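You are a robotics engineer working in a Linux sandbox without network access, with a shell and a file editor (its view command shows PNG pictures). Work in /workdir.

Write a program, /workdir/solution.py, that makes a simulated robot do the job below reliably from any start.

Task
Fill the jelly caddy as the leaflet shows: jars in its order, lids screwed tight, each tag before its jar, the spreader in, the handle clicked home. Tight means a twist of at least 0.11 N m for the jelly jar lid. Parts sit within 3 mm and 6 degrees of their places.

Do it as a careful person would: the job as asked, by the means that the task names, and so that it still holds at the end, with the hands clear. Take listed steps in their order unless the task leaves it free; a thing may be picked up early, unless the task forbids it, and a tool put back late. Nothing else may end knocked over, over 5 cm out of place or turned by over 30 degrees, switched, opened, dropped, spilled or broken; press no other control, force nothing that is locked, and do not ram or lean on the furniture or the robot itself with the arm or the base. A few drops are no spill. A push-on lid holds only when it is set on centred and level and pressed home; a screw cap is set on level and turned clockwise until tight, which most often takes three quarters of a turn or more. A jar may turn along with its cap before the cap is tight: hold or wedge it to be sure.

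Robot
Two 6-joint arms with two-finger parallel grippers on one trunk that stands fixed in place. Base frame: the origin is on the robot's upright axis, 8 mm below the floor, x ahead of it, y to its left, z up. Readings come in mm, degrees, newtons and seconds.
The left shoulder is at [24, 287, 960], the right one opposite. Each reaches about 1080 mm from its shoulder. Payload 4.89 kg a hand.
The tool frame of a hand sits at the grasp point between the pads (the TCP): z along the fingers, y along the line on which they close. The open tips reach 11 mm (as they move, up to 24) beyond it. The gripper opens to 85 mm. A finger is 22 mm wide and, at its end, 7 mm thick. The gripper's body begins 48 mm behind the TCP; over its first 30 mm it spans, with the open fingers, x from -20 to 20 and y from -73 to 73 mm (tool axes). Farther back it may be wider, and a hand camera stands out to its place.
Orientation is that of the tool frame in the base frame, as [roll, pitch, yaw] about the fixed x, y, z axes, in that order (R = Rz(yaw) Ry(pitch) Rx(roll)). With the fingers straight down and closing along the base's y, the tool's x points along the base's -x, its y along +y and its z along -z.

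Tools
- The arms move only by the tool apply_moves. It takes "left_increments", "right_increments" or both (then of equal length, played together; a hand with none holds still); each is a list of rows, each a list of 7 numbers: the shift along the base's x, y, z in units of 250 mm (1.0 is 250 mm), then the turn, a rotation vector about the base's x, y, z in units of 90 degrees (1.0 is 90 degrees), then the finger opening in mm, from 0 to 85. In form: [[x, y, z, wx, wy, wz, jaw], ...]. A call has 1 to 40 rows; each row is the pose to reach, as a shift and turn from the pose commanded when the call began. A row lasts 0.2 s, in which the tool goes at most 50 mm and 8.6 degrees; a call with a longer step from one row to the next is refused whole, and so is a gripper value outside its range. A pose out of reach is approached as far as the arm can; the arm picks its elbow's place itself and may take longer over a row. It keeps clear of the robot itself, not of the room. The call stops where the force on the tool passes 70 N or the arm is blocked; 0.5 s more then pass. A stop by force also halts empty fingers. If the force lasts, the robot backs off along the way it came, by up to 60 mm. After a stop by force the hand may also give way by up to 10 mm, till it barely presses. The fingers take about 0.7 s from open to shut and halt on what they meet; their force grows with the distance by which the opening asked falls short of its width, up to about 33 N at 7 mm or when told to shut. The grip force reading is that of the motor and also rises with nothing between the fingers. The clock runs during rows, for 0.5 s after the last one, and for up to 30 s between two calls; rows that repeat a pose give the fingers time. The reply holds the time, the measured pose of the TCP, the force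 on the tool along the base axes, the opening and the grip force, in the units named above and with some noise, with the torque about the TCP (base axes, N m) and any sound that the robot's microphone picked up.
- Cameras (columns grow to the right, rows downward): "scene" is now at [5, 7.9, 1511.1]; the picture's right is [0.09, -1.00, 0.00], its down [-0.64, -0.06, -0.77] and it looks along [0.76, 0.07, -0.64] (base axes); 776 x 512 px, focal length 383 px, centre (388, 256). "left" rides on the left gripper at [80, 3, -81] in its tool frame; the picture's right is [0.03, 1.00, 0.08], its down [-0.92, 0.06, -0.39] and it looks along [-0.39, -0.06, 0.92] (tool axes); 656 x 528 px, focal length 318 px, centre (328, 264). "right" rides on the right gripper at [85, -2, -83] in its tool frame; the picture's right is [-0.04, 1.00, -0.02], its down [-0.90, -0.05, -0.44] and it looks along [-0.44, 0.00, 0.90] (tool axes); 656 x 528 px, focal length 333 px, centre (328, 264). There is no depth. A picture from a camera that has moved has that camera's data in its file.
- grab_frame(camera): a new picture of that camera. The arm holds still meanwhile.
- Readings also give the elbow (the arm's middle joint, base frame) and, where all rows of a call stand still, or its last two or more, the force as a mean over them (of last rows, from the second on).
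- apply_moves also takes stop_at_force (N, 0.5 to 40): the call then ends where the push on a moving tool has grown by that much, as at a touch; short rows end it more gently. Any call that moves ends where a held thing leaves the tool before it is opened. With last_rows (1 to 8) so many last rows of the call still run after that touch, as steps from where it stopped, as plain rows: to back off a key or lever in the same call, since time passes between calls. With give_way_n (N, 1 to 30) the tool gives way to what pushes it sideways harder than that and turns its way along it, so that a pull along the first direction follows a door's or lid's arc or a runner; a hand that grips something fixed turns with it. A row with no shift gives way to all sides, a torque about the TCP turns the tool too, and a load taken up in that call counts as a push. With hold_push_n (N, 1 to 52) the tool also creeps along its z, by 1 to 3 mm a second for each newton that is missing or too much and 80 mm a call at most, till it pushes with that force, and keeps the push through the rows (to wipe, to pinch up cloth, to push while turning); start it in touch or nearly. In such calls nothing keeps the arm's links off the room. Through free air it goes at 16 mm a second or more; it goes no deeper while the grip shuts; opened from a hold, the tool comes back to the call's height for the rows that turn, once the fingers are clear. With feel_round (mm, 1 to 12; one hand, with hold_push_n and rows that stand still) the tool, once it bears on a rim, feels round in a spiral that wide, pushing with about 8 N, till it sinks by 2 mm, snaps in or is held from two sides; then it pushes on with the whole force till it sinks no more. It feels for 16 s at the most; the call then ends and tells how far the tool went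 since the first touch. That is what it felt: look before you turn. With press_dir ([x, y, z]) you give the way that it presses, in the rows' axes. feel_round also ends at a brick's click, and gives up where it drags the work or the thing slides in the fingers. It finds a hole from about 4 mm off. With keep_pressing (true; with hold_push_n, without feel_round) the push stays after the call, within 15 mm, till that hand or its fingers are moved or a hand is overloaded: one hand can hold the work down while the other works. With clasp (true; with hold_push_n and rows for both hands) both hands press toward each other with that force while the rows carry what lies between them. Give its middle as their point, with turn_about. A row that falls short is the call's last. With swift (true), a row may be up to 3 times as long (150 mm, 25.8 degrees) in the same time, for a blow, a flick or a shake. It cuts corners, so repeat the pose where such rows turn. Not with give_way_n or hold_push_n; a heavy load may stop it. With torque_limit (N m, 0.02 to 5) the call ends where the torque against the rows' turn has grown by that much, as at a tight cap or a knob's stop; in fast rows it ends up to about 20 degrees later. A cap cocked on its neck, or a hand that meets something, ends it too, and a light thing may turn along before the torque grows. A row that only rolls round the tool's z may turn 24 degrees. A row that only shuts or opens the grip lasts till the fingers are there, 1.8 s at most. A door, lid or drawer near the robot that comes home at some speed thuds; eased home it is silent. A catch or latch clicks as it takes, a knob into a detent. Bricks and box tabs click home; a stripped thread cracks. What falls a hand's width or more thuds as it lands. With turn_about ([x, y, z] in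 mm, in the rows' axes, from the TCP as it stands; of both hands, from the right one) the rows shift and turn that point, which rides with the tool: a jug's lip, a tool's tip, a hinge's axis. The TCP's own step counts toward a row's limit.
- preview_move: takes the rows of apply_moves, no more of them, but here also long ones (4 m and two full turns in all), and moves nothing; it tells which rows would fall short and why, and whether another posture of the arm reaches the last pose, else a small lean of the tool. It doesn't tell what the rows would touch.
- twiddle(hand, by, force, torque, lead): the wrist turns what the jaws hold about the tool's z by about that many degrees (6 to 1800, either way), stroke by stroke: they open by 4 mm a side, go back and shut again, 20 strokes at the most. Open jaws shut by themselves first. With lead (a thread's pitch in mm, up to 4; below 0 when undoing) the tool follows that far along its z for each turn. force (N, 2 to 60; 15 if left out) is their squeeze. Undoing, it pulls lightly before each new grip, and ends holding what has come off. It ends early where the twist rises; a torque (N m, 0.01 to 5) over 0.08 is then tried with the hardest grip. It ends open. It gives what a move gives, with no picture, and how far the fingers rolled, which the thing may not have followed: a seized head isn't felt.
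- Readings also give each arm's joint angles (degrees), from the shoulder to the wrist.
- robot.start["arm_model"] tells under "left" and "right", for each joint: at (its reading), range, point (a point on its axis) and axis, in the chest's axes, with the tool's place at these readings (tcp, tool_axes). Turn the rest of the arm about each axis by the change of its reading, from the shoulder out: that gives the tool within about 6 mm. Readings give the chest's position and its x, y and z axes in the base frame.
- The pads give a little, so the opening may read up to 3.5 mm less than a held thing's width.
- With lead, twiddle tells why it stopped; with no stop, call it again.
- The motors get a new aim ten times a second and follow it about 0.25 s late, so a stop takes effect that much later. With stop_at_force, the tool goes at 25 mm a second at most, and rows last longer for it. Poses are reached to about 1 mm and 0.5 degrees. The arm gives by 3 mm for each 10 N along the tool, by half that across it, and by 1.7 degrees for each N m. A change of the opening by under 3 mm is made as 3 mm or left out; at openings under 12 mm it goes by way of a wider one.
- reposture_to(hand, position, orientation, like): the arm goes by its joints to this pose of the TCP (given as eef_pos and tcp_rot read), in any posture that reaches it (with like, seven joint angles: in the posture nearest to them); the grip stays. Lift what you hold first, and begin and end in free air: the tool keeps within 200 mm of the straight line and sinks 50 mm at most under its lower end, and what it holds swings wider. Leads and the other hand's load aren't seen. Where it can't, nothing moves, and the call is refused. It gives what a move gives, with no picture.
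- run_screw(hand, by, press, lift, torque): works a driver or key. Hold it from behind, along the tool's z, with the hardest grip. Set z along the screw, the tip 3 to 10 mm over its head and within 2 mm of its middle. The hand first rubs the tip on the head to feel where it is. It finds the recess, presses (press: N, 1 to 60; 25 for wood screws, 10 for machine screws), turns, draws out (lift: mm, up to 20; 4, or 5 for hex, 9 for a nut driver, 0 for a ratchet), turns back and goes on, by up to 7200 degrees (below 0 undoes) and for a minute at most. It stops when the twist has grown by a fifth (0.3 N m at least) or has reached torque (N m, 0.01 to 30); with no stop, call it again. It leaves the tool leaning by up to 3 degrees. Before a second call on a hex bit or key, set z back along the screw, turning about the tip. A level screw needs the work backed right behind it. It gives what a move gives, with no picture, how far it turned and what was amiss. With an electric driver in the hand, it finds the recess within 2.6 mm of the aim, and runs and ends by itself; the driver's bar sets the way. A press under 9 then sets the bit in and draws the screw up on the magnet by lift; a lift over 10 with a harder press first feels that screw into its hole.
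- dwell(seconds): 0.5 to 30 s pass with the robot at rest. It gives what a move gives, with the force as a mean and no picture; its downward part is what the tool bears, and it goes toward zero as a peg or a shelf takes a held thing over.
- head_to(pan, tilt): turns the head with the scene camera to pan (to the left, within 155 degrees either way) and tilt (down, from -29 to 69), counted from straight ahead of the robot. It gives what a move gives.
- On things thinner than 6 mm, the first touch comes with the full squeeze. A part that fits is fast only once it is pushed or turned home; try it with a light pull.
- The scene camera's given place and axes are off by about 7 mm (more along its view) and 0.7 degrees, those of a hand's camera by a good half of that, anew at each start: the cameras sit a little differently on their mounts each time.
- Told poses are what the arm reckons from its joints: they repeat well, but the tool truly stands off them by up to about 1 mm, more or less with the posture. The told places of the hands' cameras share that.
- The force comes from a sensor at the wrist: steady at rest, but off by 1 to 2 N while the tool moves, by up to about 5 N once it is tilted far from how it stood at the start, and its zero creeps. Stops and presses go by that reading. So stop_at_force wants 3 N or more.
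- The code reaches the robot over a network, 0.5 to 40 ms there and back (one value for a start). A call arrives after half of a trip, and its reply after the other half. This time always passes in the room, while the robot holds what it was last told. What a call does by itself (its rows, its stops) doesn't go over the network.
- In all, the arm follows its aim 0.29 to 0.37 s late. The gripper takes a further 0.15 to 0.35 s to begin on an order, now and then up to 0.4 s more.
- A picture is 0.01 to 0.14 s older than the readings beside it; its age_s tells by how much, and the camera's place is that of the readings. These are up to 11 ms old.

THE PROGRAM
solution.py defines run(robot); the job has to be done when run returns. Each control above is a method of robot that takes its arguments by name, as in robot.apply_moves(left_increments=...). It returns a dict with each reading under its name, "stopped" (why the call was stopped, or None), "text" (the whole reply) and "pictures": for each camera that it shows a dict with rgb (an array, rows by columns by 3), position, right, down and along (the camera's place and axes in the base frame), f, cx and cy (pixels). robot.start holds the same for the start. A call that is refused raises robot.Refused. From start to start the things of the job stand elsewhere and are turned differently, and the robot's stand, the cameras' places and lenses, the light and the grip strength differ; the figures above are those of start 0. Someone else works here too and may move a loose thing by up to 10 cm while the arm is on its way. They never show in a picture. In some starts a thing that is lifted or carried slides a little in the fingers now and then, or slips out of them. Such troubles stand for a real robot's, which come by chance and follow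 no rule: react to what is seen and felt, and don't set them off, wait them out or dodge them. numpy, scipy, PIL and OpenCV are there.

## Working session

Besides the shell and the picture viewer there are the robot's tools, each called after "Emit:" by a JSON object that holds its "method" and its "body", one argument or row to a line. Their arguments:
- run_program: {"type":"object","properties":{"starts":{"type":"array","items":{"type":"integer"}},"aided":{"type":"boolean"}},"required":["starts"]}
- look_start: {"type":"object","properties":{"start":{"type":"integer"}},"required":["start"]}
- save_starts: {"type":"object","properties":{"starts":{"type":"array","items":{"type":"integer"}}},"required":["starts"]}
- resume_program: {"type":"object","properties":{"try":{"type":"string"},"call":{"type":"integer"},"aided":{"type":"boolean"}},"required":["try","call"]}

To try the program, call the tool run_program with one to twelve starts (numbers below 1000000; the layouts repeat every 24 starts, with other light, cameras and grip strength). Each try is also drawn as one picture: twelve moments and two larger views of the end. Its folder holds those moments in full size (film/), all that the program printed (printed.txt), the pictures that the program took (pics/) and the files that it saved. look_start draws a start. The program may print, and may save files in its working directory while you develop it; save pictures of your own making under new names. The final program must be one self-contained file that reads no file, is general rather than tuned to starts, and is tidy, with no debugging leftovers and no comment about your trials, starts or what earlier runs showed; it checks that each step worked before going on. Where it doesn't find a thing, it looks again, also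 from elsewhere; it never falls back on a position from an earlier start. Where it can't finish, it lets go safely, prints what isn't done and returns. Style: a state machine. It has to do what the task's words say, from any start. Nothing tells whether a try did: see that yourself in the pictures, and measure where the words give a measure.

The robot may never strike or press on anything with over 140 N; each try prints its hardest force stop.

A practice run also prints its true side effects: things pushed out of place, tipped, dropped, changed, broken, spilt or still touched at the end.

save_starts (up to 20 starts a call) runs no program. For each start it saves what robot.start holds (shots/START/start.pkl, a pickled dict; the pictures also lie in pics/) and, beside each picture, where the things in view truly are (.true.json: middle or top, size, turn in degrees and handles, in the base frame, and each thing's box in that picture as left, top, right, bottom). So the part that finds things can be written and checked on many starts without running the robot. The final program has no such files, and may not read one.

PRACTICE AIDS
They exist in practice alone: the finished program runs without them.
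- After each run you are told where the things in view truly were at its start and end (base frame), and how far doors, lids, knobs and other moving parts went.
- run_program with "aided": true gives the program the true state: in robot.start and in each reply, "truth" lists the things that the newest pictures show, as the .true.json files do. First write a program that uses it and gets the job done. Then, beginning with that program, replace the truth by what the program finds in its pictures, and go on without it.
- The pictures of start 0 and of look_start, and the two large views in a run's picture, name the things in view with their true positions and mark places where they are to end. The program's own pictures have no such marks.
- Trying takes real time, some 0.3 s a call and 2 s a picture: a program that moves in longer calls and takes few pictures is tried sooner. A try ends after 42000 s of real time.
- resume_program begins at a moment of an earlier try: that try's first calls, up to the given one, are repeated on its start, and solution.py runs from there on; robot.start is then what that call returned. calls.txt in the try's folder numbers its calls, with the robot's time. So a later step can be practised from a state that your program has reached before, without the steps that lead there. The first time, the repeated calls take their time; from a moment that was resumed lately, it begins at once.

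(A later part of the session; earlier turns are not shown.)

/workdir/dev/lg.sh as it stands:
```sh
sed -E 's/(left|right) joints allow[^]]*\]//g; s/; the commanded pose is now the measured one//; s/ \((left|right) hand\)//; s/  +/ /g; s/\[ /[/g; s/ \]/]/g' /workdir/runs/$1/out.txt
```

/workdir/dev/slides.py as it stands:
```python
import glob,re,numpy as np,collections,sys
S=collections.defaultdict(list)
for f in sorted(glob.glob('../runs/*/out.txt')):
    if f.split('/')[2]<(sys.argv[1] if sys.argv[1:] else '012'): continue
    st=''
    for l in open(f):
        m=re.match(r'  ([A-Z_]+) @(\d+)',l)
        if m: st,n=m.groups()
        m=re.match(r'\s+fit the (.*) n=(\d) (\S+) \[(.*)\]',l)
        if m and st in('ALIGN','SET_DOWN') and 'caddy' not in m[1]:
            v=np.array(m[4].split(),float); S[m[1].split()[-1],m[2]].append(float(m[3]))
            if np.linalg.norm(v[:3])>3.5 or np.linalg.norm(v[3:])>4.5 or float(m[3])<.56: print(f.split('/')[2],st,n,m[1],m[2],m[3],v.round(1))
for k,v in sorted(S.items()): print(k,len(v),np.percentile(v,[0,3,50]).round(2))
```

```bash
cd /workdir && cat dev/endview.py; python3 dev/endview.py 028_start36 028_start37 028_start38 028_start39 028_start40 028_start41; for s in 36 37 38 39 40 41; do echo "--- $s"; bash dev/lg.sh 028_start$s | grep -E "TROUBLE|END|offers [1-9]|stopover|the caddy \[.*->" | cut -c1-140; done; cd dev; python3 slides.py 028
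```

```text
from tools import *
ims=[]
for run in sys.argv[1:]:
    J,views=job_at(run,0,'finish'); n=[s[0] for s in states(run) if s[1]=='survey'][-1]
    V=views(n,10**6); c=J.caddy
    front=lambda v:(v.inside(v.project(c.outward(c.shape.corners))).all())*5-c.inward(v.eye)[1]/np.linalg.norm(c.inward(v.eye))*2-np.linalg.norm(c.inward(v.eye))/300
    v=max(V,key=front); ims.append(overlay(v,[],1.6,(480,300),c.middle+[0,0,50]))
    if len(sys.argv)<4:
        v=views(0,10**6,['read_leaflet'])[-1]; ims.append(overlay(v,[],1.6,(480,300),J.leaflet.middle))
sheet(ims,'v/a.png',2)
--- 36
!! TROUBLE approach 193 Trouble('the grape jar is no longer where it was')
 => in the peach jar offers 1 turned 0
 => in the cherry jar offers 3 turned 0
 => in the lid offers 1 turned 389
== 610 the lid [1004. -244. 741.] right tilt 20 w42 cost 5.9 -> stopover [695. 39. 735.] 3s
!! TROUBLE let_go 709 Trouble('the spreader did not stay where it was put')
END 886 troubles 2 cpu 203
--- 37
== 84 the caddy [889. 87. 729.] left tilt 0 w19 cost 28.0 -> stopover [861. 87. 718.] 0s
== 411 the lid [742. -199. 724.] right tilt 0 w40 cost 4.6 -> stopover [722. -2. 718.] 6s
== 459 the lid [1015. -191. 724.] right tilt 20 w40 cost 6.2 -> stopover [722. 33. 718.] 3s
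END 633 troubles 0 cpu 137
--- 38
 => in the cherry jar offers 1 turned 0
== 406 the lid [883. -111. 722.] right tilt 10 w42 cost 4.4 -> stopover [743. 172. 716.] 3s
== 456 the lid [1000. 60. 722.] left tilt 30 w42 cost 5.8 -> stopover [743. 172. 716.] 3s
 => in the lid offers 1 turned 322
END 637 troubles 0 cpu 174
--- 39
 => in the lemon tag offers 3 turned 0
== 418 the lid [975. 270. 733.] left tilt 10 w43 cost 4.1 -> stopover [665. 109. 727.] 4s
== 468 the lid [979. -238. 733.] right tilt 10 w43 cost 4.8 -> stopover [665. 39. 727.] 4s
END 642 troubles 0 cpu 145
--- 40
!! TROUBLE carry 198 Trouble('the left arm did not arrive: stopped in row 12: the held thing left the tool')
!! TROUBLE approach 319 Trouble('the peach jar is no longer where it was')
!! TROUBLE carry 424 Trouble('the left arm did not arrive: stopped in row 9: the held thing left the tool')
== 756 the lid [906. 171. 723.] left tilt 10 w41 cost 6.4 -> stopover [564. 226. 717.] 4s
END 929 troubles 3 cpu 256
--- 41
!! TROUBLE carry 93 Trouble('the right arm did not arrive: stopped in row 16: the held thing left the tool')
== 253 the mint tag [724. -321. 724.] right tilt 90 w34 cost 15.8 -> stopover [608. 132. 743.] 23s
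 => in the cherry jar offers 1 turned 0
 => in the mint jar offers 1 turned 0
 => in the lid offers 1 turned 337
 => in the lid offers 4 turned 338
== 594 the handle [904. -134. 787.] right tilt 10 w17 cost 3.7 -> stopover [620. 15. 722.] 11s
== 610 the lid [978. -5. 727.] right tilt 30 w41 cost 6.2 -> stopover [690. -265. 722.] 9s
!! TROUBLE carry 671 Trouble('the right arm did not arrive: stopped in row 9: the held thing left the tool')
END 869 troubles 2 cpu 328
028_start36 ALIGN 134 lemon tag 2 0.79 [-0.5 -0.2 -7.3 -0.3 -0.9 -0.1]
028_start38 ALIGN 197 peach jar 2 0.52 [ 1.4  0.9 -6.3  2.9 -5.3  0.2]
028_start38 ALIGN 197 peach jar 2 0.66 [ 0.1 -0.1  8.4 -0.4  0.2 -0. ]
028_start38 ALIGN 197 peach jar 2 0.63 [-8.5 -5.2 -0.8 -0.8  0.3 -0.1]
028_start38 ALIGN 197 peach jar 2 0.52 [10.   5.9  2.9  3.2 -5.6  0.3]
028_start38 ALIGN 197 peach jar 2 0.39 [-10.   -5.8  -5.3  -2.5   5.7  -0.3]
028_start38 ALIGN 197 peach jar 2 0.63 [-8.5 -5.2  8.2 -0.8  0.3 -0.1]
028_start38 ALIGN 197 peach jar 2 0.52 [10.   5.9 -6.   3.2 -5.6  0.3]
028_start38 ALIGN 197 peach jar 2 0.44 [11.1  6.3  5.4  4.4 -7.9  0.1]
028_start38 ALIGN 197 peach jar 2 0.57 [-7.  -4.4  2.2 -5.5  8.2  0.2]
028_start38 ALIGN 197 peach jar 2 0.66 [  9.    5.    0.7   6.5 -12.   -0.1]
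028_start38 ALIGN 197 peach jar 2 0.52 [-8.7 -4.8 -5.2 -3.7  6.6  0.2]
028_start38 ALIGN 197 peach jar 2 0.35 [ 2.   1.8 -6.5  3.5 -4.7 -0.2]
028_start38 ALIGN 197 peach jar 2 0.45 [-5.2 -3.2  5.7 -2.6  4.2  0.1]
028_start38 ALIGN 197 peach jar 2 0.37 [ 4.4  2.8 -0.   2.3 -3.4  0.2]
028_start38 ALIGN 197 peach jar 2 0.29 [-1.2 -0.5  0.3  3.7 -6.5 -0. ]
028_start38 ALIGN 197 peach jar 2 0.65 [  0.6   0.1  -1.8   6.5 -12.   -0.1]
028_start38 ALIGN 197 peach jar 2 0.46 [ 2.4  1.3 -1.8 -1.5  2.3  0.1]
028_start38 ALIGN 197 peach jar 2 0.37 [ 9.5  6.5  3.8  5.  -7.3 -0.2]
028_start38 ALIGN 197 peach jar 2 0.30 [-2.4 -1.5 -7.6 -0.1 -0.5 -0. ]
028_start38 ALIGN 197 peach jar 2 0.37 [ 0.9  0.2  2.   0.4 -1.3 -0.1]
028_start38 ALIGN 197 peach jar 2 0.29 [-2.4 -1.5 -5.9  0.8 -2.   0.1]
028_start38 ALIGN 197 peach jar 2 0.35 [-2.6 -1.7 -5.6  0.2  0.1 -0.1]
028_start38 ALIGN 197 peach jar 2 0.31 [-3.  -1.2 -3.  -3.7  6.5  0. ]
028_start38 ALIGN 197 peach jar 2 0.56 [ -1.2  -1.    6.1   5.3 -10.4  -0.3]
028_start38 ALIGN 197 peach jar 2 0.38 [-0.7  0.1  0.7 -0.   0.4  0.2]
028_start38 ALIGN 197 peach jar 2 0.37 [11.3  7.4 -4.7  5.  -7.4 -0.1]
028_start38 ALIGN 197 peach jar 2 0.43 [ 2.9  1.5  6.7 -2.2  3.6  0. ]
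028_start38 ALIGN 197 peach jar 2 0.26 [ 0.   0.  -5.2 -0.9  1.6  0. ]
028_start38 ALIGN 197 peach jar 2 0.23 [ 7.7  3.6  4.8  3.9 -6.8 -0.2]
028_start38 ALIGN 197 peach jar 2 0.33 [ 6.8  3.2  6.3  3.5 -5.   0. ]
028_start38 ALIGN 197 peach jar 2 0.31 [-3.2 -1.   1.9  1.4 -1.5 -0.1]
028_start38 ALIGN 197 peach jar 2 0.21 [-1.  -1.5  2.8 -4.6  7.2  0. ]
028_start38 ALIGN 197 peach jar 2 0.40 [-7.7 -4.6 -6.8 -2.9  4.7  0. ]
028_start38 ALIGN 197 peach jar 2 0.26 [ 5.7  3.3 -6.4  2.  -3.3  0.2]
028_start38 ALIGN 197 peach jar 2 0.28 [-1.9 -1.4  1.7 -3.5  5.  -0.1]
028_start38 ALIGN 197 peach jar 2 0.37 [ 2.7  1.8  8.4  2.3 -3.4  0.2]
028_start38 ALIGN 197 peach jar 2 0.25 [ 3.   1.2  5.   1.  -1.6  0. ]
028_start38 ALIGN 197 peach jar 2 0.25 [-4.6 -2.8 -7.8 -0.5  0.6 -0.1]
028_start38 ALIGN 197 peach jar 2 0.31 [-0.8 -0.6  5.7 -3.4  6.7 -0. ]
028_start38 ALIGN 197 peach jar 2 0.33 [-4.  -2.5  2.1  1.  -1.4 -0. ]
028_start38 ALIGN 197 peach jar 2 0.37 [-4.4 -2.8 -4.5 -0.5  1.1 -0.1]
028_start38 ALIGN 197 peach jar 2 0.23 [-1.9 -1.3 -3.3  3.  -5.2  0. ]
028_start38 ALIGN 197 peach jar 2 0.22 [-1.6 -1.1  3.   3.  -5.2  0. ]
028_start38 ALIGN 197 peach jar 2 0.24 [-3.  -2.  -2.2 -4.1  6.8  0.2]
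028_start38 ALIGN 197 peach jar 2 0.35 [ 0.6  0.2  1.3  2.1 -4.3  0. ]
028_start38 ALIGN 197 peach jar 2 0.38 [-3.4 -1.6  4.3 -2.6  4.3 -0. ]
028_start38 ALIGN 197 peach jar 2 0.33 [ 8.8  5.   0.7  5.2 -8.3  0.1]
028_start38 ALIGN 197 peach jar 2 0.30 [ 3.7  1.5  0.1 -0.5  0.5 -0.1]
028_start38 ALIGN 197 peach jar 2 0.27 [-0.1  0.   0.7  3.5 -6.4  0.1]
028_start38 ALIGN 197 peach jar 2 0.42 [-10.   -5.4  -0.4  -3.9   6.7  -0. ]
028_start38 ALIGN 197 peach jar 2 0.28 [ 9.6  5.3 -6.7  2.1 -4.   0. ]
028_start38 ALIGN 197 peach jar 2 0.32 [-0.   0.3  7.9 -3.7  6.6  0. ]
028_start38 ALIGN 197 peach jar 2 0.28 [ 5.5  3.   6.9  2.8 -5.   0.2]
028_start38 ALIGN 197 peach jar 2 0.29 [ 2.   1.8  0.4  4.  -7.1  0.1]
028_start38 ALIGN 197 peach jar 2 0.31 [ 1.7  0.5 -4.2  3.8 -7.   0. ]
028_start38 ALIGN 197 peach jar 2 0.25 [-1.8 -1.  -5.2  2.  -3.3 -0. ]
028_start38 ALIGN 197 peach jar 2 0.26 [-11.5  -6.7  -4.   -4.    7.4  -0.2]
028_start38 ALIGN 197 peach jar 2 0.27 [ 7.2  3.8  2.7  2.  -3.8  0. ]
028_start38 ALIGN 197 peach jar 2 0.25 [ 8.9  5.  -2.   4.6 -8.1 -0. ]
028_start38 ALIGN 197 peach jar 2 0.30 [ 0.8  0.   6.1  1.4 -2.7  0.2]
028_start38 ALIGN 197 peach jar 2 0.32 [ 4.9  2.5 -5.4  3.7 -6.2  0. ]
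028_start38 ALIGN 197 peach jar 2 0.28 [ 6.   4.   8.1  4.2 -7.3  0.1]
028_start38 ALIGN 197 peach jar 2 0.32 [ 3.6  2.   2.4  3.  -5.4  0. ]
028_start38 ALIGN 197 peach jar 2 0.42 [-2.5 -0.9 -5.1 -3.9  6.7 -0. ]
028_start38 ALIGN 197 peach jar 2 0.21 [-5.1 -2.9  3.8 -3.7  6.6 -0.1]
028_start38 ALIGN 197 peach jar 2 0.29 [-1.6 -0.8 -2.   2.9 -5.1 -0.1]
028_start38 ALIGN 197 peach jar 2 0.23 [ 2.1  0.7 -7.   1.4 -3.   0.1]
028_start38 ALIGN 197 peach jar 2 0.27 [-1.1 -0.9  5.   2.1 -4.   0. ]
028_start38 ALIGN 197 peach jar 2 0.30 [-1.5 -1.  -1.1 -0.2  0.7  0.1]
028_start38 ALIGN 197 peach jar 2 0.28 [ 0.8  0.7  0.2  1.6 -3.1  0.1]
028_start38 ALIGN 197 peach jar 2 0.24 [-0.6  0.2  3.9  3.5 -5.3  0. ]
028_start38 ALIGN 197 peach jar 2 0.32 [ 5.2  2.5 -2.6  1.7 -3.6  0.1]
028_start38 ALIGN 197 peach jar 2 0.24 [ 5.4  3.2 -5.9  2.8 -4.7  0.1]
028_start38 ALIGN 197 peach jar 2 0.25 [-6.1 -4.1 -0.9 -0.9  1.4 -0.1]
028_start38 ALIGN 197 peach jar 2 0.26 [ 8.   4.3  2.4  4.3 -7.4  0. ]
028_start38 ALIGN 197 peach jar 2 0.32 [-2.5 -1.9  2.1  1.7 -3.6  0.1]
028_start38 ALIGN 197 peach jar 2 0.25 [ 2.9  1.5  3.   2.7 -4.9  0. ]
028_start38 ALIGN 197 peach jar 2 0.26 [ 0.3  0.3  3.  -1.3  2.4  0.1]
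028_start38 ALIGN 197 peach jar 2 0.26 [ 5.5  3.4  6.8  2.1 -3.2  0.2]
028_start38 ALIGN 197 peach jar 2 0.36 [-5.1 -3.3 -7.9 -2.6  4.4 -0.1]
028_start38 ALIGN 197 peach jar 2 0.24 [-9.5 -5.5 -1.1 -3.4  6.1 -0.2]
028_start38 ALIGN 197 peach jar 2 0.28 [-1.  -0.   2.   1.4 -2.2  0.1]
028_start38 ALIGN 197 peach jar 2 0.25 [ 6.2  2.9 -2.4  2.4 -4.6  0.1]
028_start38 ALIGN 197 peach jar 2 0.39 [ 0.2  0.4  8.4  3.  -5.2 -0. ]
028_start38 ALIGN 197 peach jar 2 0.27 [-2.1 -1.1  2.2  0.8 -1.4  0.1]
028_start38 ALIGN 197 peach jar 2 0.26 [-8.6 -5.2  6.3 -4.5  7.6  0. ]
028_start38 ALIGN 197 peach jar 2 0.26 [ 6.   3.3 -4.7  2.8 -4.9 -0.1]
028_start38 ALIGN 197 peach jar 2 0.39 [ 7.8  4.8  3.8  3.  -5.1  0. ]
028_start38 ALIGN 197 peach jar 2 0.18 [-3.1 -2.  -6.6  0.2 -0.6 -0.1]
028_start38 ALIGN 289 mint jar 2 0.61 [ 3.5 -2.1 -8.  -3.1 -4.2  0.3]
028_start38 ALIGN 289 mint jar 2 0.65 [-1.   0.8  8.4  0.2  0.3  0.7]
028_start38 ALIGN 289 mint jar 2 0.48 [-9.2  5.4  3.5  4.3  6.5 -0.2]
028_start38 ALIGN 289 mint jar 2 0.53 [11.  -6.3  3.6 -4.3 -6.8  0.2]
028_start38 ALIGN 289 mint jar 2 0.47 [-7.5  4.6 -5.5  3.7  5.2 -0.2]
028_start38 ALIGN 289 mint jar 2 0.59 [-10.2   6.2   6.2   2.5   3.4   0. ]
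028_start38 ALIGN 289 mint jar 2 0.55 [12.3 -6.9 -4.9 -4.3 -7.1  0.3]
028_start38 ALIGN 289 mint jar 2 0.41 [ 6.3 -2.4 -3.7  0.4  0.1  0.4]
028_start38 ALIGN 289 mint jar 2 0.61 [-6.3  3.6  1.3  3.8  7.7  0.4]
028_start38 ALIGN 289 mint jar 2 0.59 [ 8.4 -4.6  0.3 -4.2 -8.4  0.1]
028_start38 ALIGN 289 mint jar 2 0.53 [-6.3  3.8 -6.8  2.7  5.2  0.3]
028_start38 ALIGN 289 mint jar 2 0.45 [ 9.9 -5.4 -3.9 -4.  -7.4  0.2]
028_start38 ALIGN 289 mint jar 2 0.45 [-4.6  2.6  4.   1.   2.4  0.2]
028_start38 ALIGN 289 mint jar 2 0.38 [ 0.6 -0.6  0.3 -0.3  0.1  0.1]
028_start38 ALIGN 289 mint jar 2 0.32 [-5.8  3.2 -3.8  0.4  0.4 -0.1]
028_start38 ALIGN 289 mint jar 2 0.47 [-0.8  0.6  2.3 -1.8 -3.6 -0.1]
028_start38 ALIGN 289 mint jar 2 0.45 [ 3.5 -2.  -5.6  1.2  2.4  0.1]
028_start38 ALIGN 289 mint jar 2 0.33 [ 5.1 -1.7  6.8 -3.6 -7.3  0.2]
028_start38 ALIGN 289 mint jar 2 0.31 [ 4.4 -2.2 -0.8 -4.4 -7.2  0.5]
028_start38 ALIGN 289 mint jar 2 0.42 [-3.6  3.7  3.4  0.5  0.3  0.3]
028_start38 ALIGN 289 mint jar 2 0.28 [-4.2  2.7 -8.4  0.8  1.6  0.3]
028_start38 ALIGN 289 mint jar 2 0.48 [ 2.2 -1.1 -6.  -2.6 -5.6 -0.2]
028_start38 ALIGN 289 mint jar 2 0.32 [-2.6  1.4 -3.5  4.5  8.   0.2]
028_start38 ALIGN 289 mint jar 2 0.56 [-3.   1.9  4.4 -3.7 -7.2 -0. ]
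028_start38 ALIGN 289 mint jar 2 0.46 [ 1.7 -0.6  0.4 -1.7 -2.8  0.2]
028_start38 ALIGN 289 mint jar 2 0.32 [ 8.6 -5.  -1.4 -4.3 -7.6  0.1]
028_start38 ALIGN 289 mint jar 2 0.43 [ 4.1 -2.4  3.2  1.   2.   0.1]
028_start38 ALIGN 289 mint jar 2 0.31 [ 7.3 -4.  -1.6 -4.  -6.7  0. ]
028_start38 ALIGN 289 mint jar 2 0.32 [-4.6  2.8 -4.  -0.7 -1.   0.1]
028_start38 ALIGN 289 mint jar 2 0.39 [-4.6  2.5  3.9  2.8  4.7 -0. ]
028_start38 ALIGN 289 mint jar 2 0.38 [ 6.3 -5.4 -3.7 -4.3 -5.3  0.1]
028_start38 ALIGN 289 mint jar 2 0.41 [ 4.9 -1.6  5.1  0.4  0.2  0.4]
028_start38 ALIGN 289 mint jar 2 0.31 [-3.8  2.3 -7.4 -0.1  0.2  0.2]
028_start38 ALIGN 289 mint jar 2 0.35 [12.7 -7.3 -3.2 -5.6 -9.6  0.1]
028_start38 ALIGN 289 mint jar 2 0.38 [-3.3  1.4  7.6  2.   3.9 -0.1]
028_start38 ALIGN 289 mint jar 2 0.44 [ 3.4 -1.8  5.6 -4.2 -7.5  0.2]
028_start38 ALIGN 289 mint jar 2 0.29 [-12.7   7.2   0.3   4.8   8.7  -0.2]
028_start38 ALIGN 289 mint jar 2 0.33 [ 3.7 -2.  -5.8 -3.3 -6.1 -0. ]
028_start38 ALIGN 289 mint jar 2 0.28 [ 1.1 -0.9  8.3 -0.3 -1.  -0. ]
028_start38 ALIGN 289 mint jar 2 0.37 [ 0.6 -0.4  4.1 -3.5 -6.1 -0.1]
028_start38 ALIGN 289 mint jar 2 0.44 [-0.8  0.9 -7.2 -1.1 -1.8  0.2]
028_start38 ALIGN 289 mint jar 2 0.25 [-9.2  5.9 -1.3  3.6  5.4 -0.1]
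028_start38 ALIGN 289 mint jar 2 0.32 [ 2.7 -1.7  5.4  2.   3.6  0.1]
028_start38 ALIGN 289 mint jar 2 0.31 [ 4.6 -2.8  6.7 -4.4 -7.   0.1]
028_start38 ALIGN 289 mint jar 2 0.31 [ 4.4 -2.1 -3.3 -3.8 -7.4  0.2]
028_start38 ALIGN 289 mint jar 2 0.42 [-8.2  5.2  7.8  3.4  6.6  0.1]
028_start38 ALIGN 289 mint jar 2 0.37 [ 1.7 -1.   5.4  1.2  2.   0. ]
028_start38 ALIGN 289 mint jar 2 0.34 [-3.4  2.1 -4.8 -0.4 -0.5  0.2]
028_start38 ALIGN 289 mint jar 2 0.27 [-3.1  3.1 -6.1 -0.8 -1.6  0.2]
028_start38 ALIGN 289 mint jar 2 0.36 [-7.   4.5 -4.6  2.   4.3 -0. ]
028_start38 ALIGN 289 mint jar 2 0.32 [ 9.9 -5.6 -3.  -2.4 -4.2  0.1]
028_start38 ALIGN 289 mint jar 2 0.28 [ 5.2 -3.2  4.2 -0.2 -0.5  0. ]
028_start38 ALIGN 289 mint jar 2 0.34 [10.  -6.1 -1.9 -4.5 -7.4 -0. ]
028_start38 ALIGN 289 mint jar 2 0.30 [-10.8   6.6  -2.8   4.8   8.3   0. ]
028_start38 ALIGN 289 mint jar 2 0.34 [ 3.  -1.8 -2.8 -2.7 -4.8 -0.1]
028_start38 ALIGN 289 mint jar 2 0.28 [-3.9  2.2 -7.   0.1  0.3  0.1]
028_start38 ALIGN 289 mint jar 2 0.26 [-1.9  0.8 -3.5  0.8  1.5 -0.1]
028_start38 ALIGN 289 mint jar 2 0.35 [-2.1  1.4  2.3 -0.5 -0.8 -0.1]
028_start38 ALIGN 289 mint jar 2 0.22 [ 3.  -1.5 -6.1 -3.3 -6.  -0. ]
028_start38 ALIGN 289 mint jar 2 0.25 [ 6.9 -3.4  5.4 -4.6 -7.8  0. ]
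028_start38 ALIGN 289 mint jar 2 0.43 [ 11.2  -6.4  -4.2  -7.2 -12.4   0. ]
028_start38 ALIGN 289 mint jar 2 0.28 [ 6.  -4.4 -1.5 -3.3 -6.3  0.1]
028_start38 ALIGN 289 mint jar 2 0.41 [ 1.6 -0.9  3.7 -5.1 -8.2  0.1]
028_start38 ALIGN 289 mint jar 2 0.41 [-3.   2.2 -3.   3.7  6.8  0.2]
028_start38 ALIGN 289 mint jar 2 0.28 [ 9.9 -5.5  3.3 -5.  -8.6  0.1]
028_start38 ALIGN 289 mint jar 2 0.29 [-2.5  1.3 -6.4  3.1  5.3 -0. ]
028_start38 ALIGN 289 mint jar 2 0.26 [-6.9  3.5  3.7  1.   1.7 -0.2]
028_start38 ALIGN 289 mint jar 2 0.31 [-8.7  5.1  2.1  2.3  4.4  0.1]
028_start38 ALIGN 289 mint jar 2 0.32 [ 5.7 -3.2 -6.8 -3.7 -6.7  0. ]
028_start38 ALIGN 289 mint jar 2 0.35 [-5.   3.2  1.1  0.1  0.3 -0. ]
028_start38 ALIGN 289 mint jar 2 0.24 [-5.8  3.1 -4.9  0.4  1.1 -0. ]
028_start38 ALIGN 289 mint jar 2 0.30 [-8.6  5.2  4.3  3.8  6.7  0. ]
028_start38 ALIGN 289 mint jar 2 0.28 [11.5 -6.8 -5.  -3.2 -5.4 -0.2]
028_start38 ALIGN 289 mint jar 2 0.30 [-8.2  4.8  4.7  3.4  5.8  0. ]
028_start38 ALIGN 289 mint jar 2 0.35 [ 5.4 -3.4  4.5 -3.8 -6.2 -0.2]
028_start38 ALIGN 289 mint jar 2 0.29 [ 2.  -1.6  0.  -4.4 -6.9 -0. ]
028_start38 ALIGN 289 mint jar 2 0.29 [-4.2  2.6 -5.4  4.2  7.3 -0.1]
028_start38 ALIGN 289 mint jar 2 0.28 [ 8.4 -5.8  7.  -3.3 -6.3  0.1]
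028_start38 ALIGN 289 mint jar 2 0.34 [-2.1  0.8 -2.6 -3.  -4.6 -0.1]
028_start38 ALIGN 289 mint jar 2 0.30 [-0.   0.1 -7.3 -1.8 -2.7 -0.1]
028_start38 ALIGN 289 mint jar 2 0.23 [-4.4  3.1 -5.2  1.3  2.   0. ]
< truncated lines 223-909 >
...  4.2  7.  -0. ]
028_start41 ALIGN 391 mint jar 2 0.36 [ 4.5 -2.8 -5.9 -3.4 -5.9 -0. ]
028_start41 ALIGN 391 mint jar 2 0.29 [-1.4  1.   2.2  3.1  4.4  0. ]
028_start41 ALIGN 391 mint jar 2 0.25 [ 6.8 -4.2 -3.1  1.8  2.8  0. ]
028_start41 ALIGN 391 mint jar 2 0.38 [ 5.1 -3.2  2.  -2.1 -4.   0.1]
028_start41 ALIGN 391 mint jar 2 0.30 [ 10.6  -6.5   1.   -6.4 -10.8   0.1]
028_start41 ALIGN 391 mint jar 2 0.24 [ 3.8 -2.2  5.  -3.2 -5.5  0.3]
028_start41 ALIGN 391 mint jar 2 0.34 [  7.9  -4.9   9.8  -6.2 -10.6   0. ]
028_start41 ALIGN 391 mint jar 2 0.24 [-6.1  3.5  6.   3.2  5.  -0.2]
028_start41 ALIGN 391 mint jar 2 0.35 [-0.4 -0.1 -5.4 -2.5 -3.9  0. ]
028_start41 ALIGN 391 mint jar 2 0.29 [-0.7  0.6 -6.2  1.6  2.3 -0.1]
028_start41 ALIGN 391 mint jar 2 0.26 [ 1.8 -1.7  4.7  0.   0.7  0.1]
028_start41 ALIGN 391 mint jar 2 0.31 [ 0.8  0.3  6.8  0.3  1.  -0.1]
028_start41 ALIGN 391 mint jar 2 0.24 [-0.3 -0.1 -3.2  3.   5.1  0. ]
028_start41 ALIGN 391 mint jar 2 0.37 [-3.5  1.8 -4.  -0.7 -1.4  0.2]
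028_start41 ALIGN 391 mint jar 2 0.45 [ 13.1  -7.6  -0.2  -5.3 -10.3   0.2]
028_start41 ALIGN 391 mint jar 2 0.28 [-7.   3.3  3.5  4.1  7.4  0.2]
028_start41 ALIGN 391 mint jar 2 0.26 [  6.5  -4.3   3.8  -6.9 -11.7   0.3]
028_start41 ALIGN 391 mint jar 2 0.29 [-3.2  1.8 -5.9  2.3  3.4  0.1]
028_start41 ALIGN 391 mint jar 2 0.27 [ 5.1 -3.6 -5.2 -2.3 -3.9  0. ]
028_start41 ALIGN 391 mint jar 2 0.21 [-4.6  2.9  2.   3.8  6.4  0. ]
028_start41 ALIGN 391 mint jar 2 0.26 [-1.2  0.4 -3.3 -2.  -3.7 -0.1]
028_start41 ALIGN 391 mint jar 2 0.33 [-1.5  0.7  4.1  4.1  7.  -0. ]
028_start41 ALIGN 391 mint jar 2 0.31 [ 2.6 -2.   7.2 -2.3 -3.7 -0. ]
028_start41 ALIGN 391 mint jar 2 0.22 [-7.6  4.   0.   1.7  2.7 -0. ]
028_start41 ALIGN 391 mint jar 2 0.31 [-7.3  3.9 -1.1  0.5  0.7 -0. ]
028_start41 ALIGN 391 mint jar 2 0.27 [-3.2  1.5 -6.1  0.  -0.4 -0.1]
028_start41 ALIGN 391 mint jar 2 0.20 [-12.8   6.4   1.4   4.8   8.4   0.1]
028_start41 ALIGN 391 mint jar 2 0.21 [-5.3  2.8  1.6  3.3  5.6  0. ]
028_start41 ALIGN 391 mint jar 2 0.25 [ 2.8 -2.   4.7 -1.4 -2.3 -0.1]
028_start41 ALIGN 391 mint jar 2 0.40 [-0.9  0.4  0.4  0.3 -0.2  0.2]
028_start41 ALIGN 391 mint jar 2 0.25 [ 11.9  -7.2   2.4  -6.  -10.2   0.2]
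028_start41 ALIGN 391 mint jar 2 0.37 [-11.1   6.2   1.    3.2   5.4   0.3]
028_start41 ALIGN 391 mint jar 2 0.28 [ 6.8 -4.4 -5.  -3.7 -6.3  0.2]
028_start41 ALIGN 391 mint jar 2 0.22 [-6.8  3.4 -7.1  3.2  6.3  0.4]
028_start41 ALIGN 391 mint jar 2 0.20 [-8.2  3.5 -2.6  3.6  6.3 -0.3]
028_start41 ALIGN 400 mint jar 2 0.44 [ 3.6 -1.7 -4.  -0.  -0.9 -0.1]
028_start41 ALIGN 400 mint jar 2 0.46 [-1.7  1.6  5.  -1.1 -2.6  0. ]
028_start41 ALIGN 400 mint jar 2 0.47 [-8.8  5.4  0.8  2.4  4.2  0.1]
028_start41 ALIGN 400 mint jar 2 0.38 [10.3 -5.4  1.4 -2.5 -5.4 -0.1]
028_start41 ALIGN 400 mint jar 2 0.44 [-5.2  3.4 -6.3  2.3  3.6  0.1]
028_start41 ALIGN 400 mint jar 2 0.32 [-2.3  1.7  5.7  0.9  1.3 -0.2]
028_start41 ALIGN 400 mint jar 2 0.33 [11.9 -6.4  0.1 -3.8 -7.2  0.1]
028_start41 ALIGN 400 mint jar 2 0.46 [ 2.3 -1.1 -3.1  1.9  3.5 -0.2]
028_start41 ALIGN 400 mint jar 2 0.42 [-7.3  4.5 -0.6  4.3  7.8 -0. ]
028_start41 ALIGN 400 mint jar 2 0.57 [ 7.  -3.7  0.9 -5.  -8.8  0.2]
028_start41 ALIGN 400 mint jar 2 0.36 [-3.1  2.3 -4.9  3.2  4.6 -0. ]
028_start41 ALIGN 400 mint jar 2 0.43 [11.6 -6.3 -3.6 -4.5 -8.3  0. ]
028_start41 ALIGN 400 mint jar 2 0.31 [-9.2  5.7 -0.8  4.   6.6 -0.2]
028_start41 ALIGN 400 mint jar 2 0.52 [ 2.1 -0.8  5.2 -4.2 -7.6 -0. ]
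028_start41 ALIGN 400 mint jar 2 0.27 [-4.   2.8 -2.9  3.7  5.6 -0.2]
028_start41 ALIGN 400 mint jar 2 0.57 [ 0.3  0.2 -5.6 -4.9 -8.7  0.2]
028_start41 ALIGN 400 mint jar 2 0.36 [ 2.9 -1.3  1.   2.1  4.1 -0. ]
028_start41 ALIGN 400 mint jar 2 0.32 [ 0.7 -0.4  2.7  3.5  6.  -0.2]
028_start41 ALIGN 400 mint jar 2 0.39 [ 8.3 -4.4  5.7 -3.6 -6.5  0.2]
028_start41 ALIGN 400 mint jar 2 0.46 [-8.9  5.4  0.6  1.9  3.6 -0.2]
028_start41 ALIGN 400 mint jar 2 0.33 [ 4.3 -2.3  8.3 -1.2 -2.2 -0.3]
028_start41 ALIGN 400 mint jar 2 0.43 [ 4.3 -2.  -6.2 -4.3 -8.1  0.1]
028_start41 ALIGN 400 mint jar 2 0.24 [ 3.3 -1.2  2.7 -1.  -2.7 -0.2]
028_start41 ALIGN 400 mint jar 2 0.36 [-5.9  3.8  2.8 -2.1 -4.   0. ]
028_start41 ALIGN 400 mint jar 2 0.34 [ 3.4 -1.6 -2.3  3.5  5.4 -0.1]
028_start41 ALIGN 400 mint jar 2 0.32 [ 7.5 -4.3  4.2 -2.6 -4.8 -0.1]
028_start41 ALIGN 400 mint jar 2 0.29 [ 3.5 -1.5  6.7 -0.2 -1.6 -0.3]
028_start41 ALIGN 400 mint jar 2 0.45 [ 8.5 -4.6 -4.2 -1.9 -3.2 -0.2]
028_start41 ALIGN 400 mint jar 2 0.45 [-1.3  1.1  2.3  3.7  5.8  0.1]
028_start41 ALIGN 400 mint jar 2 0.33 [-7.5  4.8 -1.4  3.6  6.3 -0.1]
028_start41 ALIGN 400 mint jar 2 0.38 [ 3.9 -2.1 -1.6  2.6  4.3 -0. ]
028_start41 ALIGN 400 mint jar 2 0.40 [-3.   1.8  1.9  3.5  6.8 -0.2]
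028_start41 ALIGN 400 mint jar 2 0.32 [ 1.2 -0.3 -4.9  1.   1.   0. ]
028_start41 ALIGN 400 mint jar 2 0.37 [ 5.7 -3.2 -6.1 -4.1 -7.3 -0. ]
028_start41 ALIGN 400 mint jar 2 0.26 [-2.  -0.   1.3  3.3  5.7 -0.2]
028_start41 ALIGN 400 mint jar 2 0.46 [-3.2  2.1 -3.9 -1.6 -2.7 -0.2]
028_start41 ALIGN 400 mint jar 2 0.33 [ 6.  -3.1  6.9 -2.9 -5.  -0.2]
028_start41 ALIGN 400 mint jar 2 0.45 [ 6.4 -3.4  2.8 -3.1 -6.   0.1]
028_start41 ALIGN 400 mint jar 2 0.24 [-6.6  4.7 -2.8  2.   3.   0. ]
028_start41 ALIGN 400 mint jar 2 0.29 [-0.2  0.7 -1.4 -3.2 -6.2 -0.1]
028_start41 ALIGN 400 mint jar 2 0.26 [-2.5  1.7  3.6 -0.7 -1.4  0.2]
028_start41 ALIGN 400 mint jar 2 0.35 [13.  -7.4 -0.9 -5.2 -9.5  0.1]
028_start41 ALIGN 400 mint jar 2 0.34 [-4.6  2.9  4.3  4.6  8.4 -0. ]
028_start41 ALIGN 400 mint jar 2 0.46 [ 3.5 -1.8  2.7 -1.8 -3.  -0.2]
028_start41 ALIGN 400 mint jar 2 0.37 [ 11.3  -6.3   3.8  -5.8 -10.1  -0. ]
028_start41 ALIGN 400 mint jar 2 0.30 [-10.8   6.7   0.9   4.9   7.7  -0.2]
028_start41 ALIGN 400 mint jar 2 0.40 [ 11.7  -6.4   0.6  -5.9 -10.6   0. ]
028_start41 ALIGN 400 mint jar 2 0.44 [ 3.3 -1.8 -2.6 -2.  -3.4 -0.1]
028_start41 ALIGN 400 mint jar 2 0.28 [-2.3  1.1  2.   1.4  2.3 -0.1]
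028_start41 ALIGN 400 mint jar 2 0.28 [-4.5  3.1 -4.   0.3 -0.  -0.1]
028_start41 ALIGN 400 mint jar 2 0.26 [10.2 -5.8 -2.5 -3.5 -5.8 -0.1]
028_start41 ALIGN 400 mint jar 2 0.27 [-8.3  5.4  1.8  3.6  5.8 -0.1]
028_start41 ALIGN 400 mint jar 2 0.33 [ 3.2 -1.5  1.1  0.1 -0.1 -0. ]
028_start41 ALIGN 400 mint jar 2 0.23 [-1.1  0.7  0.4 -0.3 -0.5 -0.3]
028_start41 ALIGN 400 mint jar 2 0.36 [ 5.7 -2.7 -0.3 -4.7 -9.2  0.1]
028_start41 ALIGN 400 mint jar 2 0.31 [-2.2  1.8  1.7  4.4  7.1 -0. ]
028_start41 ALIGN 400 mint jar 2 0.32 [ 8.8 -4.8  2.3 -3.8 -6.9  0.1]
028_start41 ALIGN 400 mint jar 2 0.43 [ 5.  -2.6  6.1 -4.2 -7.6  0.2]
028_start41 ALIGN 400 mint jar 2 0.36 [ 7.9 -4.5  4.4 -4.3 -7.4 -0. ]
028_start41 ALIGN 400 mint jar 2 0.27 [-0.5  0.5  5.7 -0.5 -1.4 -0.4]
028_start41 ALIGN 400 mint jar 2 0.33 [ 1.8 -0.9 -6.6 -0.1 -0.6 -0.1]
028_start41 ALIGN 400 mint jar 2 0.22 [-0.3  0.4  6.3 -2.6 -4.6 -0.2]
028_start41 ALIGN 400 mint jar 2 0.34 [-1.2  1.  -6.9  0.2  0.1 -0.1]
028_start41 ALIGN 400 mint jar 2 0.30 [-2.6  1.9 -6.   2.8  5.2  0. ]
028_start41 ALIGN 400 mint jar 2 0.24 [-1.3  0.6 -1.6  2.5  4.5  0. ]
028_start41 ALIGN 400 mint jar 2 0.28 [-0.7  0.3  5.4  3.1  5.1 -0.2]
028_start41 ALIGN 400 mint jar 2 0.29 [11.4 -6.6 -1.8 -3.8 -5.6 -0.1]
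028_start41 ALIGN 400 mint jar 2 0.40 [ 3.5 -1.6 -0.5  3.9  6.3 -0.1]
028_start41 ALIGN 400 mint jar 2 0.44 [11.3 -6.3 -0.4 -5.4 -8.7  0. ]
028_start41 ALIGN 400 mint jar 2 0.28 [-1.2  0.9 -4.8  0.2 -0.3  0.1]
028_start41 ALIGN 400 mint jar 2 0.21 [-7.2  3.9  4.2  2.4  4.5  0.3]
028_start41 ALIGN 400 mint jar 2 0.32 [-5.9  3.5 -5.5  4.6  8.4  0.1]
028_start41 ALIGN 400 mint jar 2 0.26 [ 2.5 -1.3 -5.4 -1.8 -3.2  0.3]
028_start41 ALIGN 400 mint jar 2 0.29 [-6.5  4.6  6.8  3.9  6.8  0.3]
028_start41 ALIGN 400 mint jar 2 0.34 [-2.9  2.   6.3  1.5  2.3 -0.1]
028_start41 ALIGN 400 mint jar 2 0.33 [-0.3  0.5  6.6  2.3  4.3 -0.1]
028_start41 ALIGN 400 mint jar 2 0.34 [ 8.4 -4.7  8.2 -5.  -9.2  0.2]
028_start41 ALIGN 400 mint jar 2 0.25 [-4.4  3.4 -4.1  2.8  4.  -0.2]
028_start41 ALIGN 400 mint jar 2 0.33 [-8.1  4.9 -1.9  2.5  4.  -0.2]
028_start41 ALIGN 400 mint jar 2 0.28 [-4.8  2.9 -7.4  2.1  3.1 -0.3]
028_start41 ALIGN 400 mint jar 2 0.30 [ 8.  -4.6  1.1 -1.6 -2.9  0.1]
028_start41 ALIGN 400 mint jar 2 0.24 [ 3.7 -2.2  2.3 -4.4 -7.5 -0. ]
028_start41 ALIGN 400 mint jar 2 0.29 [ 7.6 -4.1 -1.3 -3.7 -6.2 -0.1]
028_start41 ALIGN 400 mint jar 2 0.41 [-1.4  1.1  4.8  1.2  1.9  0.3]
028_start41 ALIGN 400 mint jar 2 0.32 [ 8.6 -5.   3.8 -2.3 -4.2  0. ]
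028_start41 ALIGN 400 mint jar 2 0.31 [ 0.5  0.  -1.9  1.6  3.  -0.1]
028_start41 ALIGN 400 mint jar 2 0.31 [ 2.9 -1.5  0.5 -0.6 -1.   0.1]
028_start41 ALIGN 400 mint jar 2 0.23 [-7.3  4.3 -6.1  3.9  6.6 -0.1]
028_start41 ALIGN 400 mint jar 2 0.23 [-7.2  3.4 -5.3  3.1  5.9 -0.3]
028_start41 ALIGN 569 lid 2 0.35 [ 1.7 -0.4  1.5  0.2 -6.5  0. ]
028_start41 ALIGN 569 lid 2 0.67 [-0.5 -0.1  8.5  0.1 -1.   0. ]
028_start41 ALIGN 569 lid 2 0.33 [-2.  -0.8  0.7  0.1 -6.1  0. ]
028_start41 ALIGN 569 lid 2 0.38 [ 3.9  1.  -2.   0.2 -0.6  0. ]
028_start41 ALIGN 569 lid 2 0.27 [ 4.5 -0.3 -7.2  0.1 -7.9  0. ]
028_start41 ALIGN 569 lid 2 0.42 [-5.  -0.1 -1.2  0.   0.7 -0. ]
028_start41 ALIGN 569 lid 2 0.40 [ 5.4  0.5 -1.9  0.1 -1.2  0. ]
028_start41 ALIGN 569 lid 2 0.40 [  9.8  -0.    4.7   0.1 -12.5   0.1]
028_start41 ALIGN 569 lid 2 0.67 [-3.2 -0.1 -0.4  0.1 12.7 -0. ]
028_start41 ALIGN 569 lid 2 0.68 [  1.5  -0.2   0.4   0.  -12.3   0. ]
028_start41 ALIGN 569 lid 2 0.35 [ 0.2 -0.3 -0.1 -0.   3.8 -0. ]
028_start41 ALIGN 569 lid 2 0.67 [  3.7  -0.2  -8.3   0.1 -12.3   0. ]
028_start41 ALIGN 569 lid 2 0.37 [  3.1  -0.4   2.4  -0.  -14.4   0. ]
028_start41 ALIGN 569 lid 2 0.40 [ 6.2 -0.2  1.   0.  -8.7  0. ]
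028_start41 ALIGN 569 lid 2 0.34 [-7.  -0.7 -0.3 -0.   0.9 -0. ]
028_start41 ALIGN 569 lid 2 0.32 [ 3.9 -0.  -6.6  0.2 -3.9  0. ]
028_start41 ALIGN 569 lid 2 0.39 [ 6.5 -0.1 -5.4  0.3 -1.8  0. ]
028_start41 ALIGN 569 lid 2 0.67 [ 11.2  -0.2   2.8   0.  -12.3   0. ]
028_start41 ALIGN 569 lid 2 0.31 [ -1.3  -0.5  -1.9  -0.2 -10.1  -0. ]
028_start41 ALIGN 569 lid 2 0.40 [-1.3 -0.1  6.7  0.1  1.3 -0. ]
028_start41 ALIGN 569 lid 2 0.23 [-6.  -0.1 -5.7 -0.1 -0.1 -0. ]
028_start41 ALIGN 569 lid 2 0.32 [ -0.1  -0.5  -7.4  -0.1 -11.6   0. ]
028_start41 ALIGN 569 lid 2 0.54 [-10.1  -0.5   9.3  -0.3  12.5   0. ]
028_start41 ALIGN 569 lid 2 0.41 [-2.2 -0.1 -3.1  0.  -7.8  0. ]
028_start41 ALIGN 569 lid 2 0.36 [ 2.9 -0.2 -2.7  0.2  8.3 -0. ]
028_start41 ALIGN 569 lid 2 0.29 [-2.5 -0.3  1.7  0.   0.8 -0. ]
028_start41 ALIGN 569 lid 2 0.31 [  6.1   0.2  -3.   -0.2 -11.2  -0. ]
028_start41 ALIGN 569 lid 2 0.35 [ 8.9 -0.8  0.6 -0.1 -7.8 -0. ]
028_start41 ALIGN 569 lid 2 0.22 [ 3.2 -0.3 -5.1 -0.1 -0.2  0. ]
028_start41 ALIGN 569 lid 2 0.41 [-5.5 -0.1  6.6  0.1  6.1 -0. ]
028_start41 ALIGN 569 lid 2 0.37 [-1.3 -0.3  1.1 -0.  -2.8  0. ]
028_start41 ALIGN 569 lid 2 0.27 [ 0.4  0.4  5.7  0.1  4.8 -0. ]
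028_start41 ALIGN 569 lid 2 0.34 [-4.3 -0.4 -0.8 -0.   1.2 -0. ]
028_start41 ALIGN 569 lid 2 0.35 [ 0.4  1.2 -5.4  0.3 -5.6  0. ]
028_start41 ALIGN 569 lid 2 0.40 [-2.  -0.   6.8  0.3 14.5 -0.1]
028_start41 ALIGN 569 lid 2 0.40 [ 5.4 -0.1  8.   0.  -7.6  0. ]
028_start41 ALIGN 569 lid 2 0.20 [ 1.  -0.  -6.3  0.1  1.2 -0. ]
028_start41 ALIGN 569 lid 2 0.14 [ 7.5 -0.  -4.6  0.1 -4.2  0. ]
028_start41 ALIGN 569 lid 2 0.25 [-2.5 -0.3  3.4 -0.1 -9.9  0. ]
028_start41 ALIGN 569 lid 2 0.41 [-4.3 -0.1  5.6 -0.  -7.7  0. ]
028_start41 ALIGN 569 lid 2 0.36 [-3.  -0.3  2.3  0.1  7.3 -0. ]
028_start41 ALIGN 569 lid 2 0.26 [ 0.5 -0.5 -5.   0.   4.9 -0. ]
028_start41 ALIGN 569 lid 2 0.24 [ 5.6 -0.   2.4 -0.   2.5 -0. ]
028_start41 ALIGN 569 lid 2 0.28 [ 0.9  0.8  6.  -0.  -7.5  0. ]
028_start41 ALIGN 569 lid 2 0.27 [-3.3 -0.2 -8.7 -0.  -4.5  0. ]
028_start41 ALIGN 569 lid 2 0.34 [-3.5 -0.4 -5.8 -0.1  0.6 -0. ]
028_start41 ALIGN 569 lid 2 0.35 [ 1.1 -0.5  5.4 -0.1 -8.5  0. ]
028_start41 ALIGN 569 lid 2 0.22 [ 4.  -0.2 -6.2 -0.2  2.2  0. ]
028_start41 ALIGN 569 lid 2 0.37 [-1.3 -0.4  2.1 -0.1 -3.3  0. ]
028_start41 ALIGN 569 lid 2 0.39 [-1.4 -0.6 -4.   0.1 -1.1  0. ]
028_start41 ALIGN 569 lid 2 0.26 [  1.1   0.3  -5.8  -0.  -11.1   0. ]
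028_start41 ALIGN 569 lid 2 0.33 [ 1.  -0.4  1.8 -0.1 -0.8 -0. ]
028_start41 ALIGN 569 lid 2 0.28 [ 0.6 -0.   2.5 -0.1 -4.1  0. ]
028_start41 ALIGN 569 lid 2 0.39 [-5.8 -0.4  6.9  0.1 -0.9  0. ]
028_start41 ALIGN 569 lid 2 0.28 [  1.9  -0.   -3.1  -0.1 -11.1   0. ]
028_start41 ALIGN 569 lid 2 0.45 [ 5.6 -0.4 -3.2 -0.1 -1.9  0. ]
028_start41 ALIGN 569 lid 2 0.27 [-4.7 -0.2  1.9  0.   3.2  0. ]
028_start41 ALIGN 569 lid 2 0.24 [-7.   0.6 -7.6  0.2  3.9 -0. ]
028_start41 ALIGN 569 lid 2 0.22 [-0.1  0.4 -6.4 -0.1 -4.4  0. ]
028_start41 ALIGN 569 lid 2 0.26 [-1.  -0.9 -0.7  0.1  0.6 -0. ]
028_start41 ALIGN 569 lid 2 0.29 [-4.1 -0.2 -6.2 -0.1 -4.4 -0. ]
028_start41 ALIGN 569 lid 2 0.31 [-0.8 -0.8  4.4 -0.3 -0.  -0. ]
028_start41 ALIGN 569 lid 2 0.29 [-4.1  0.   4.5 -0.2 -8.9 -0. ]
028_start41 ALIGN 569 lid 2 0.35 [ 1.1 -0.3 -1.8 -0.1 -2.  -0. ]
028_start41 ALIGN 569 lid 2 0.40 [ 12.7   0.9  -1.8  -0.1 -15.7   0. ]
028_start41 ALIGN 569 lid 2 0.30 [ 2.8 -0.6  6.2 -0.   2.2 -0. ]
028_start41 ALIGN 569 lid 2 0.25 [ 2.   0.3  1.5 -0.2 -5.4 -0. ]
028_start41 ALIGN 569 lid 2 0.24 [ 0.7 -0.7  5.4  0.  -4.2  0. ]
028_start41 ALIGN 569 lid 2 0.27 [ 7.9  0.4 -1.3 -0.   9.1  0. ]
028_start41 ALIGN 569 lid 2 0.33 [-1.2 -0.6  2.7 -0.  -5.2  0. ]
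028_start41 ALIGN 569 lid 2 0.31 [ 0.4 -0.3  0.4 -0.1 -9.5  0. ]
028_start41 ALIGN 569 lid 2 0.37 [-5.3 -0.5 -3.8 -0.1 -5.8  0. ]
028_start41 ALIGN 569 lid 2 0.28 [  2.8   0.7  -5.6   0.1 -10.5   0. ]
028_start41 ALIGN 569 lid 2 0.39 [ 5.5  0.2  7.5 -0.  -1.4  0. ]
028_start41 ALIGN 569 lid 2 0.29 [ 2.9  0.   3.  -0.  -3.3  0. ]
028_start41 ALIGN 569 lid 2 0.22 [-2.5  0.   2.5  0.   0.8 -0. ]
028_start41 ALIGN 569 lid 2 0.21 [-6.7  0.4  5.9 -0.1  4.8  0. ]
028_start41 ALIGN 569 lid 2 0.24 [ 3.8 -0.1  2.3 -0.   2.9 -0. ]
028_start41 ALIGN 569 lid 2 0.23 [-6.1  0.2 -0.4  0.1  1.8 -0. ]
028_start41 ALIGN 569 lid 2 0.36 [ 2.  -0.3  7.1  0.1 -5.3  0. ]
028_start41 ALIGN 569 lid 2 0.26 [ 2.8 -0.3 -4.1 -0.2 -5.9 -0. ]
028_start41 ALIGN 569 lid 2 0.24 [ 0.3  0.3  3.7  0.   1.3 -0. ]
028_start41 ALIGN 569 lid 2 0.23 [ 8.  -0.5  4.4  0.  -8.2  0. ]
028_start41 ALIGN 569 lid 2 0.19 [-5.3 -0.3  6.9  0.  -2.7  0. ]
028_start41 ALIGN 569 lid 2 0.21 [ 4.2 -0.3  2.3 -0.2  3.8  0. ]
028_start41 ALIGN 569 lid 2 0.23 [-0.6  0.   3.7  0.1  5.3 -0. ]
028_start41 ALIGN 569 lid 2 0.22 [-7.5  0.  -2.8 -0.1  6.1  0. ]
028_start41 ALIGN 569 lid 2 0.37 [ -1.8  -1.    4.4  -0.1 -10.4   0. ]
028_start41 ALIGN 569 lid 2 0.18 [ 1.1  0.  -5.1 -0.1  3.   0. ]
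028_start41 ALIGN 778 handle 2 0.74 [ 0.4  6.5  1.6  3.3 -0.  -0.1]
('handle', '1') 1 [0.73 0.73 0.73]
('handle', '2') 6 [0.74 0.75 0.8 ]
('jar', '2') 749 [0.18 0.22 0.33]
('lid', '1') 9 [0.75 0.75 0.8 ]
('lid', '2') 304 [0.14 0.2  0.36]
('spreader', '2') 6 [0.75 0.75 0.84]
('tag', '1') 1 [0.89 0.89 0.89]
('tag', '2') 122 [0.26 0.28 0.45]
```

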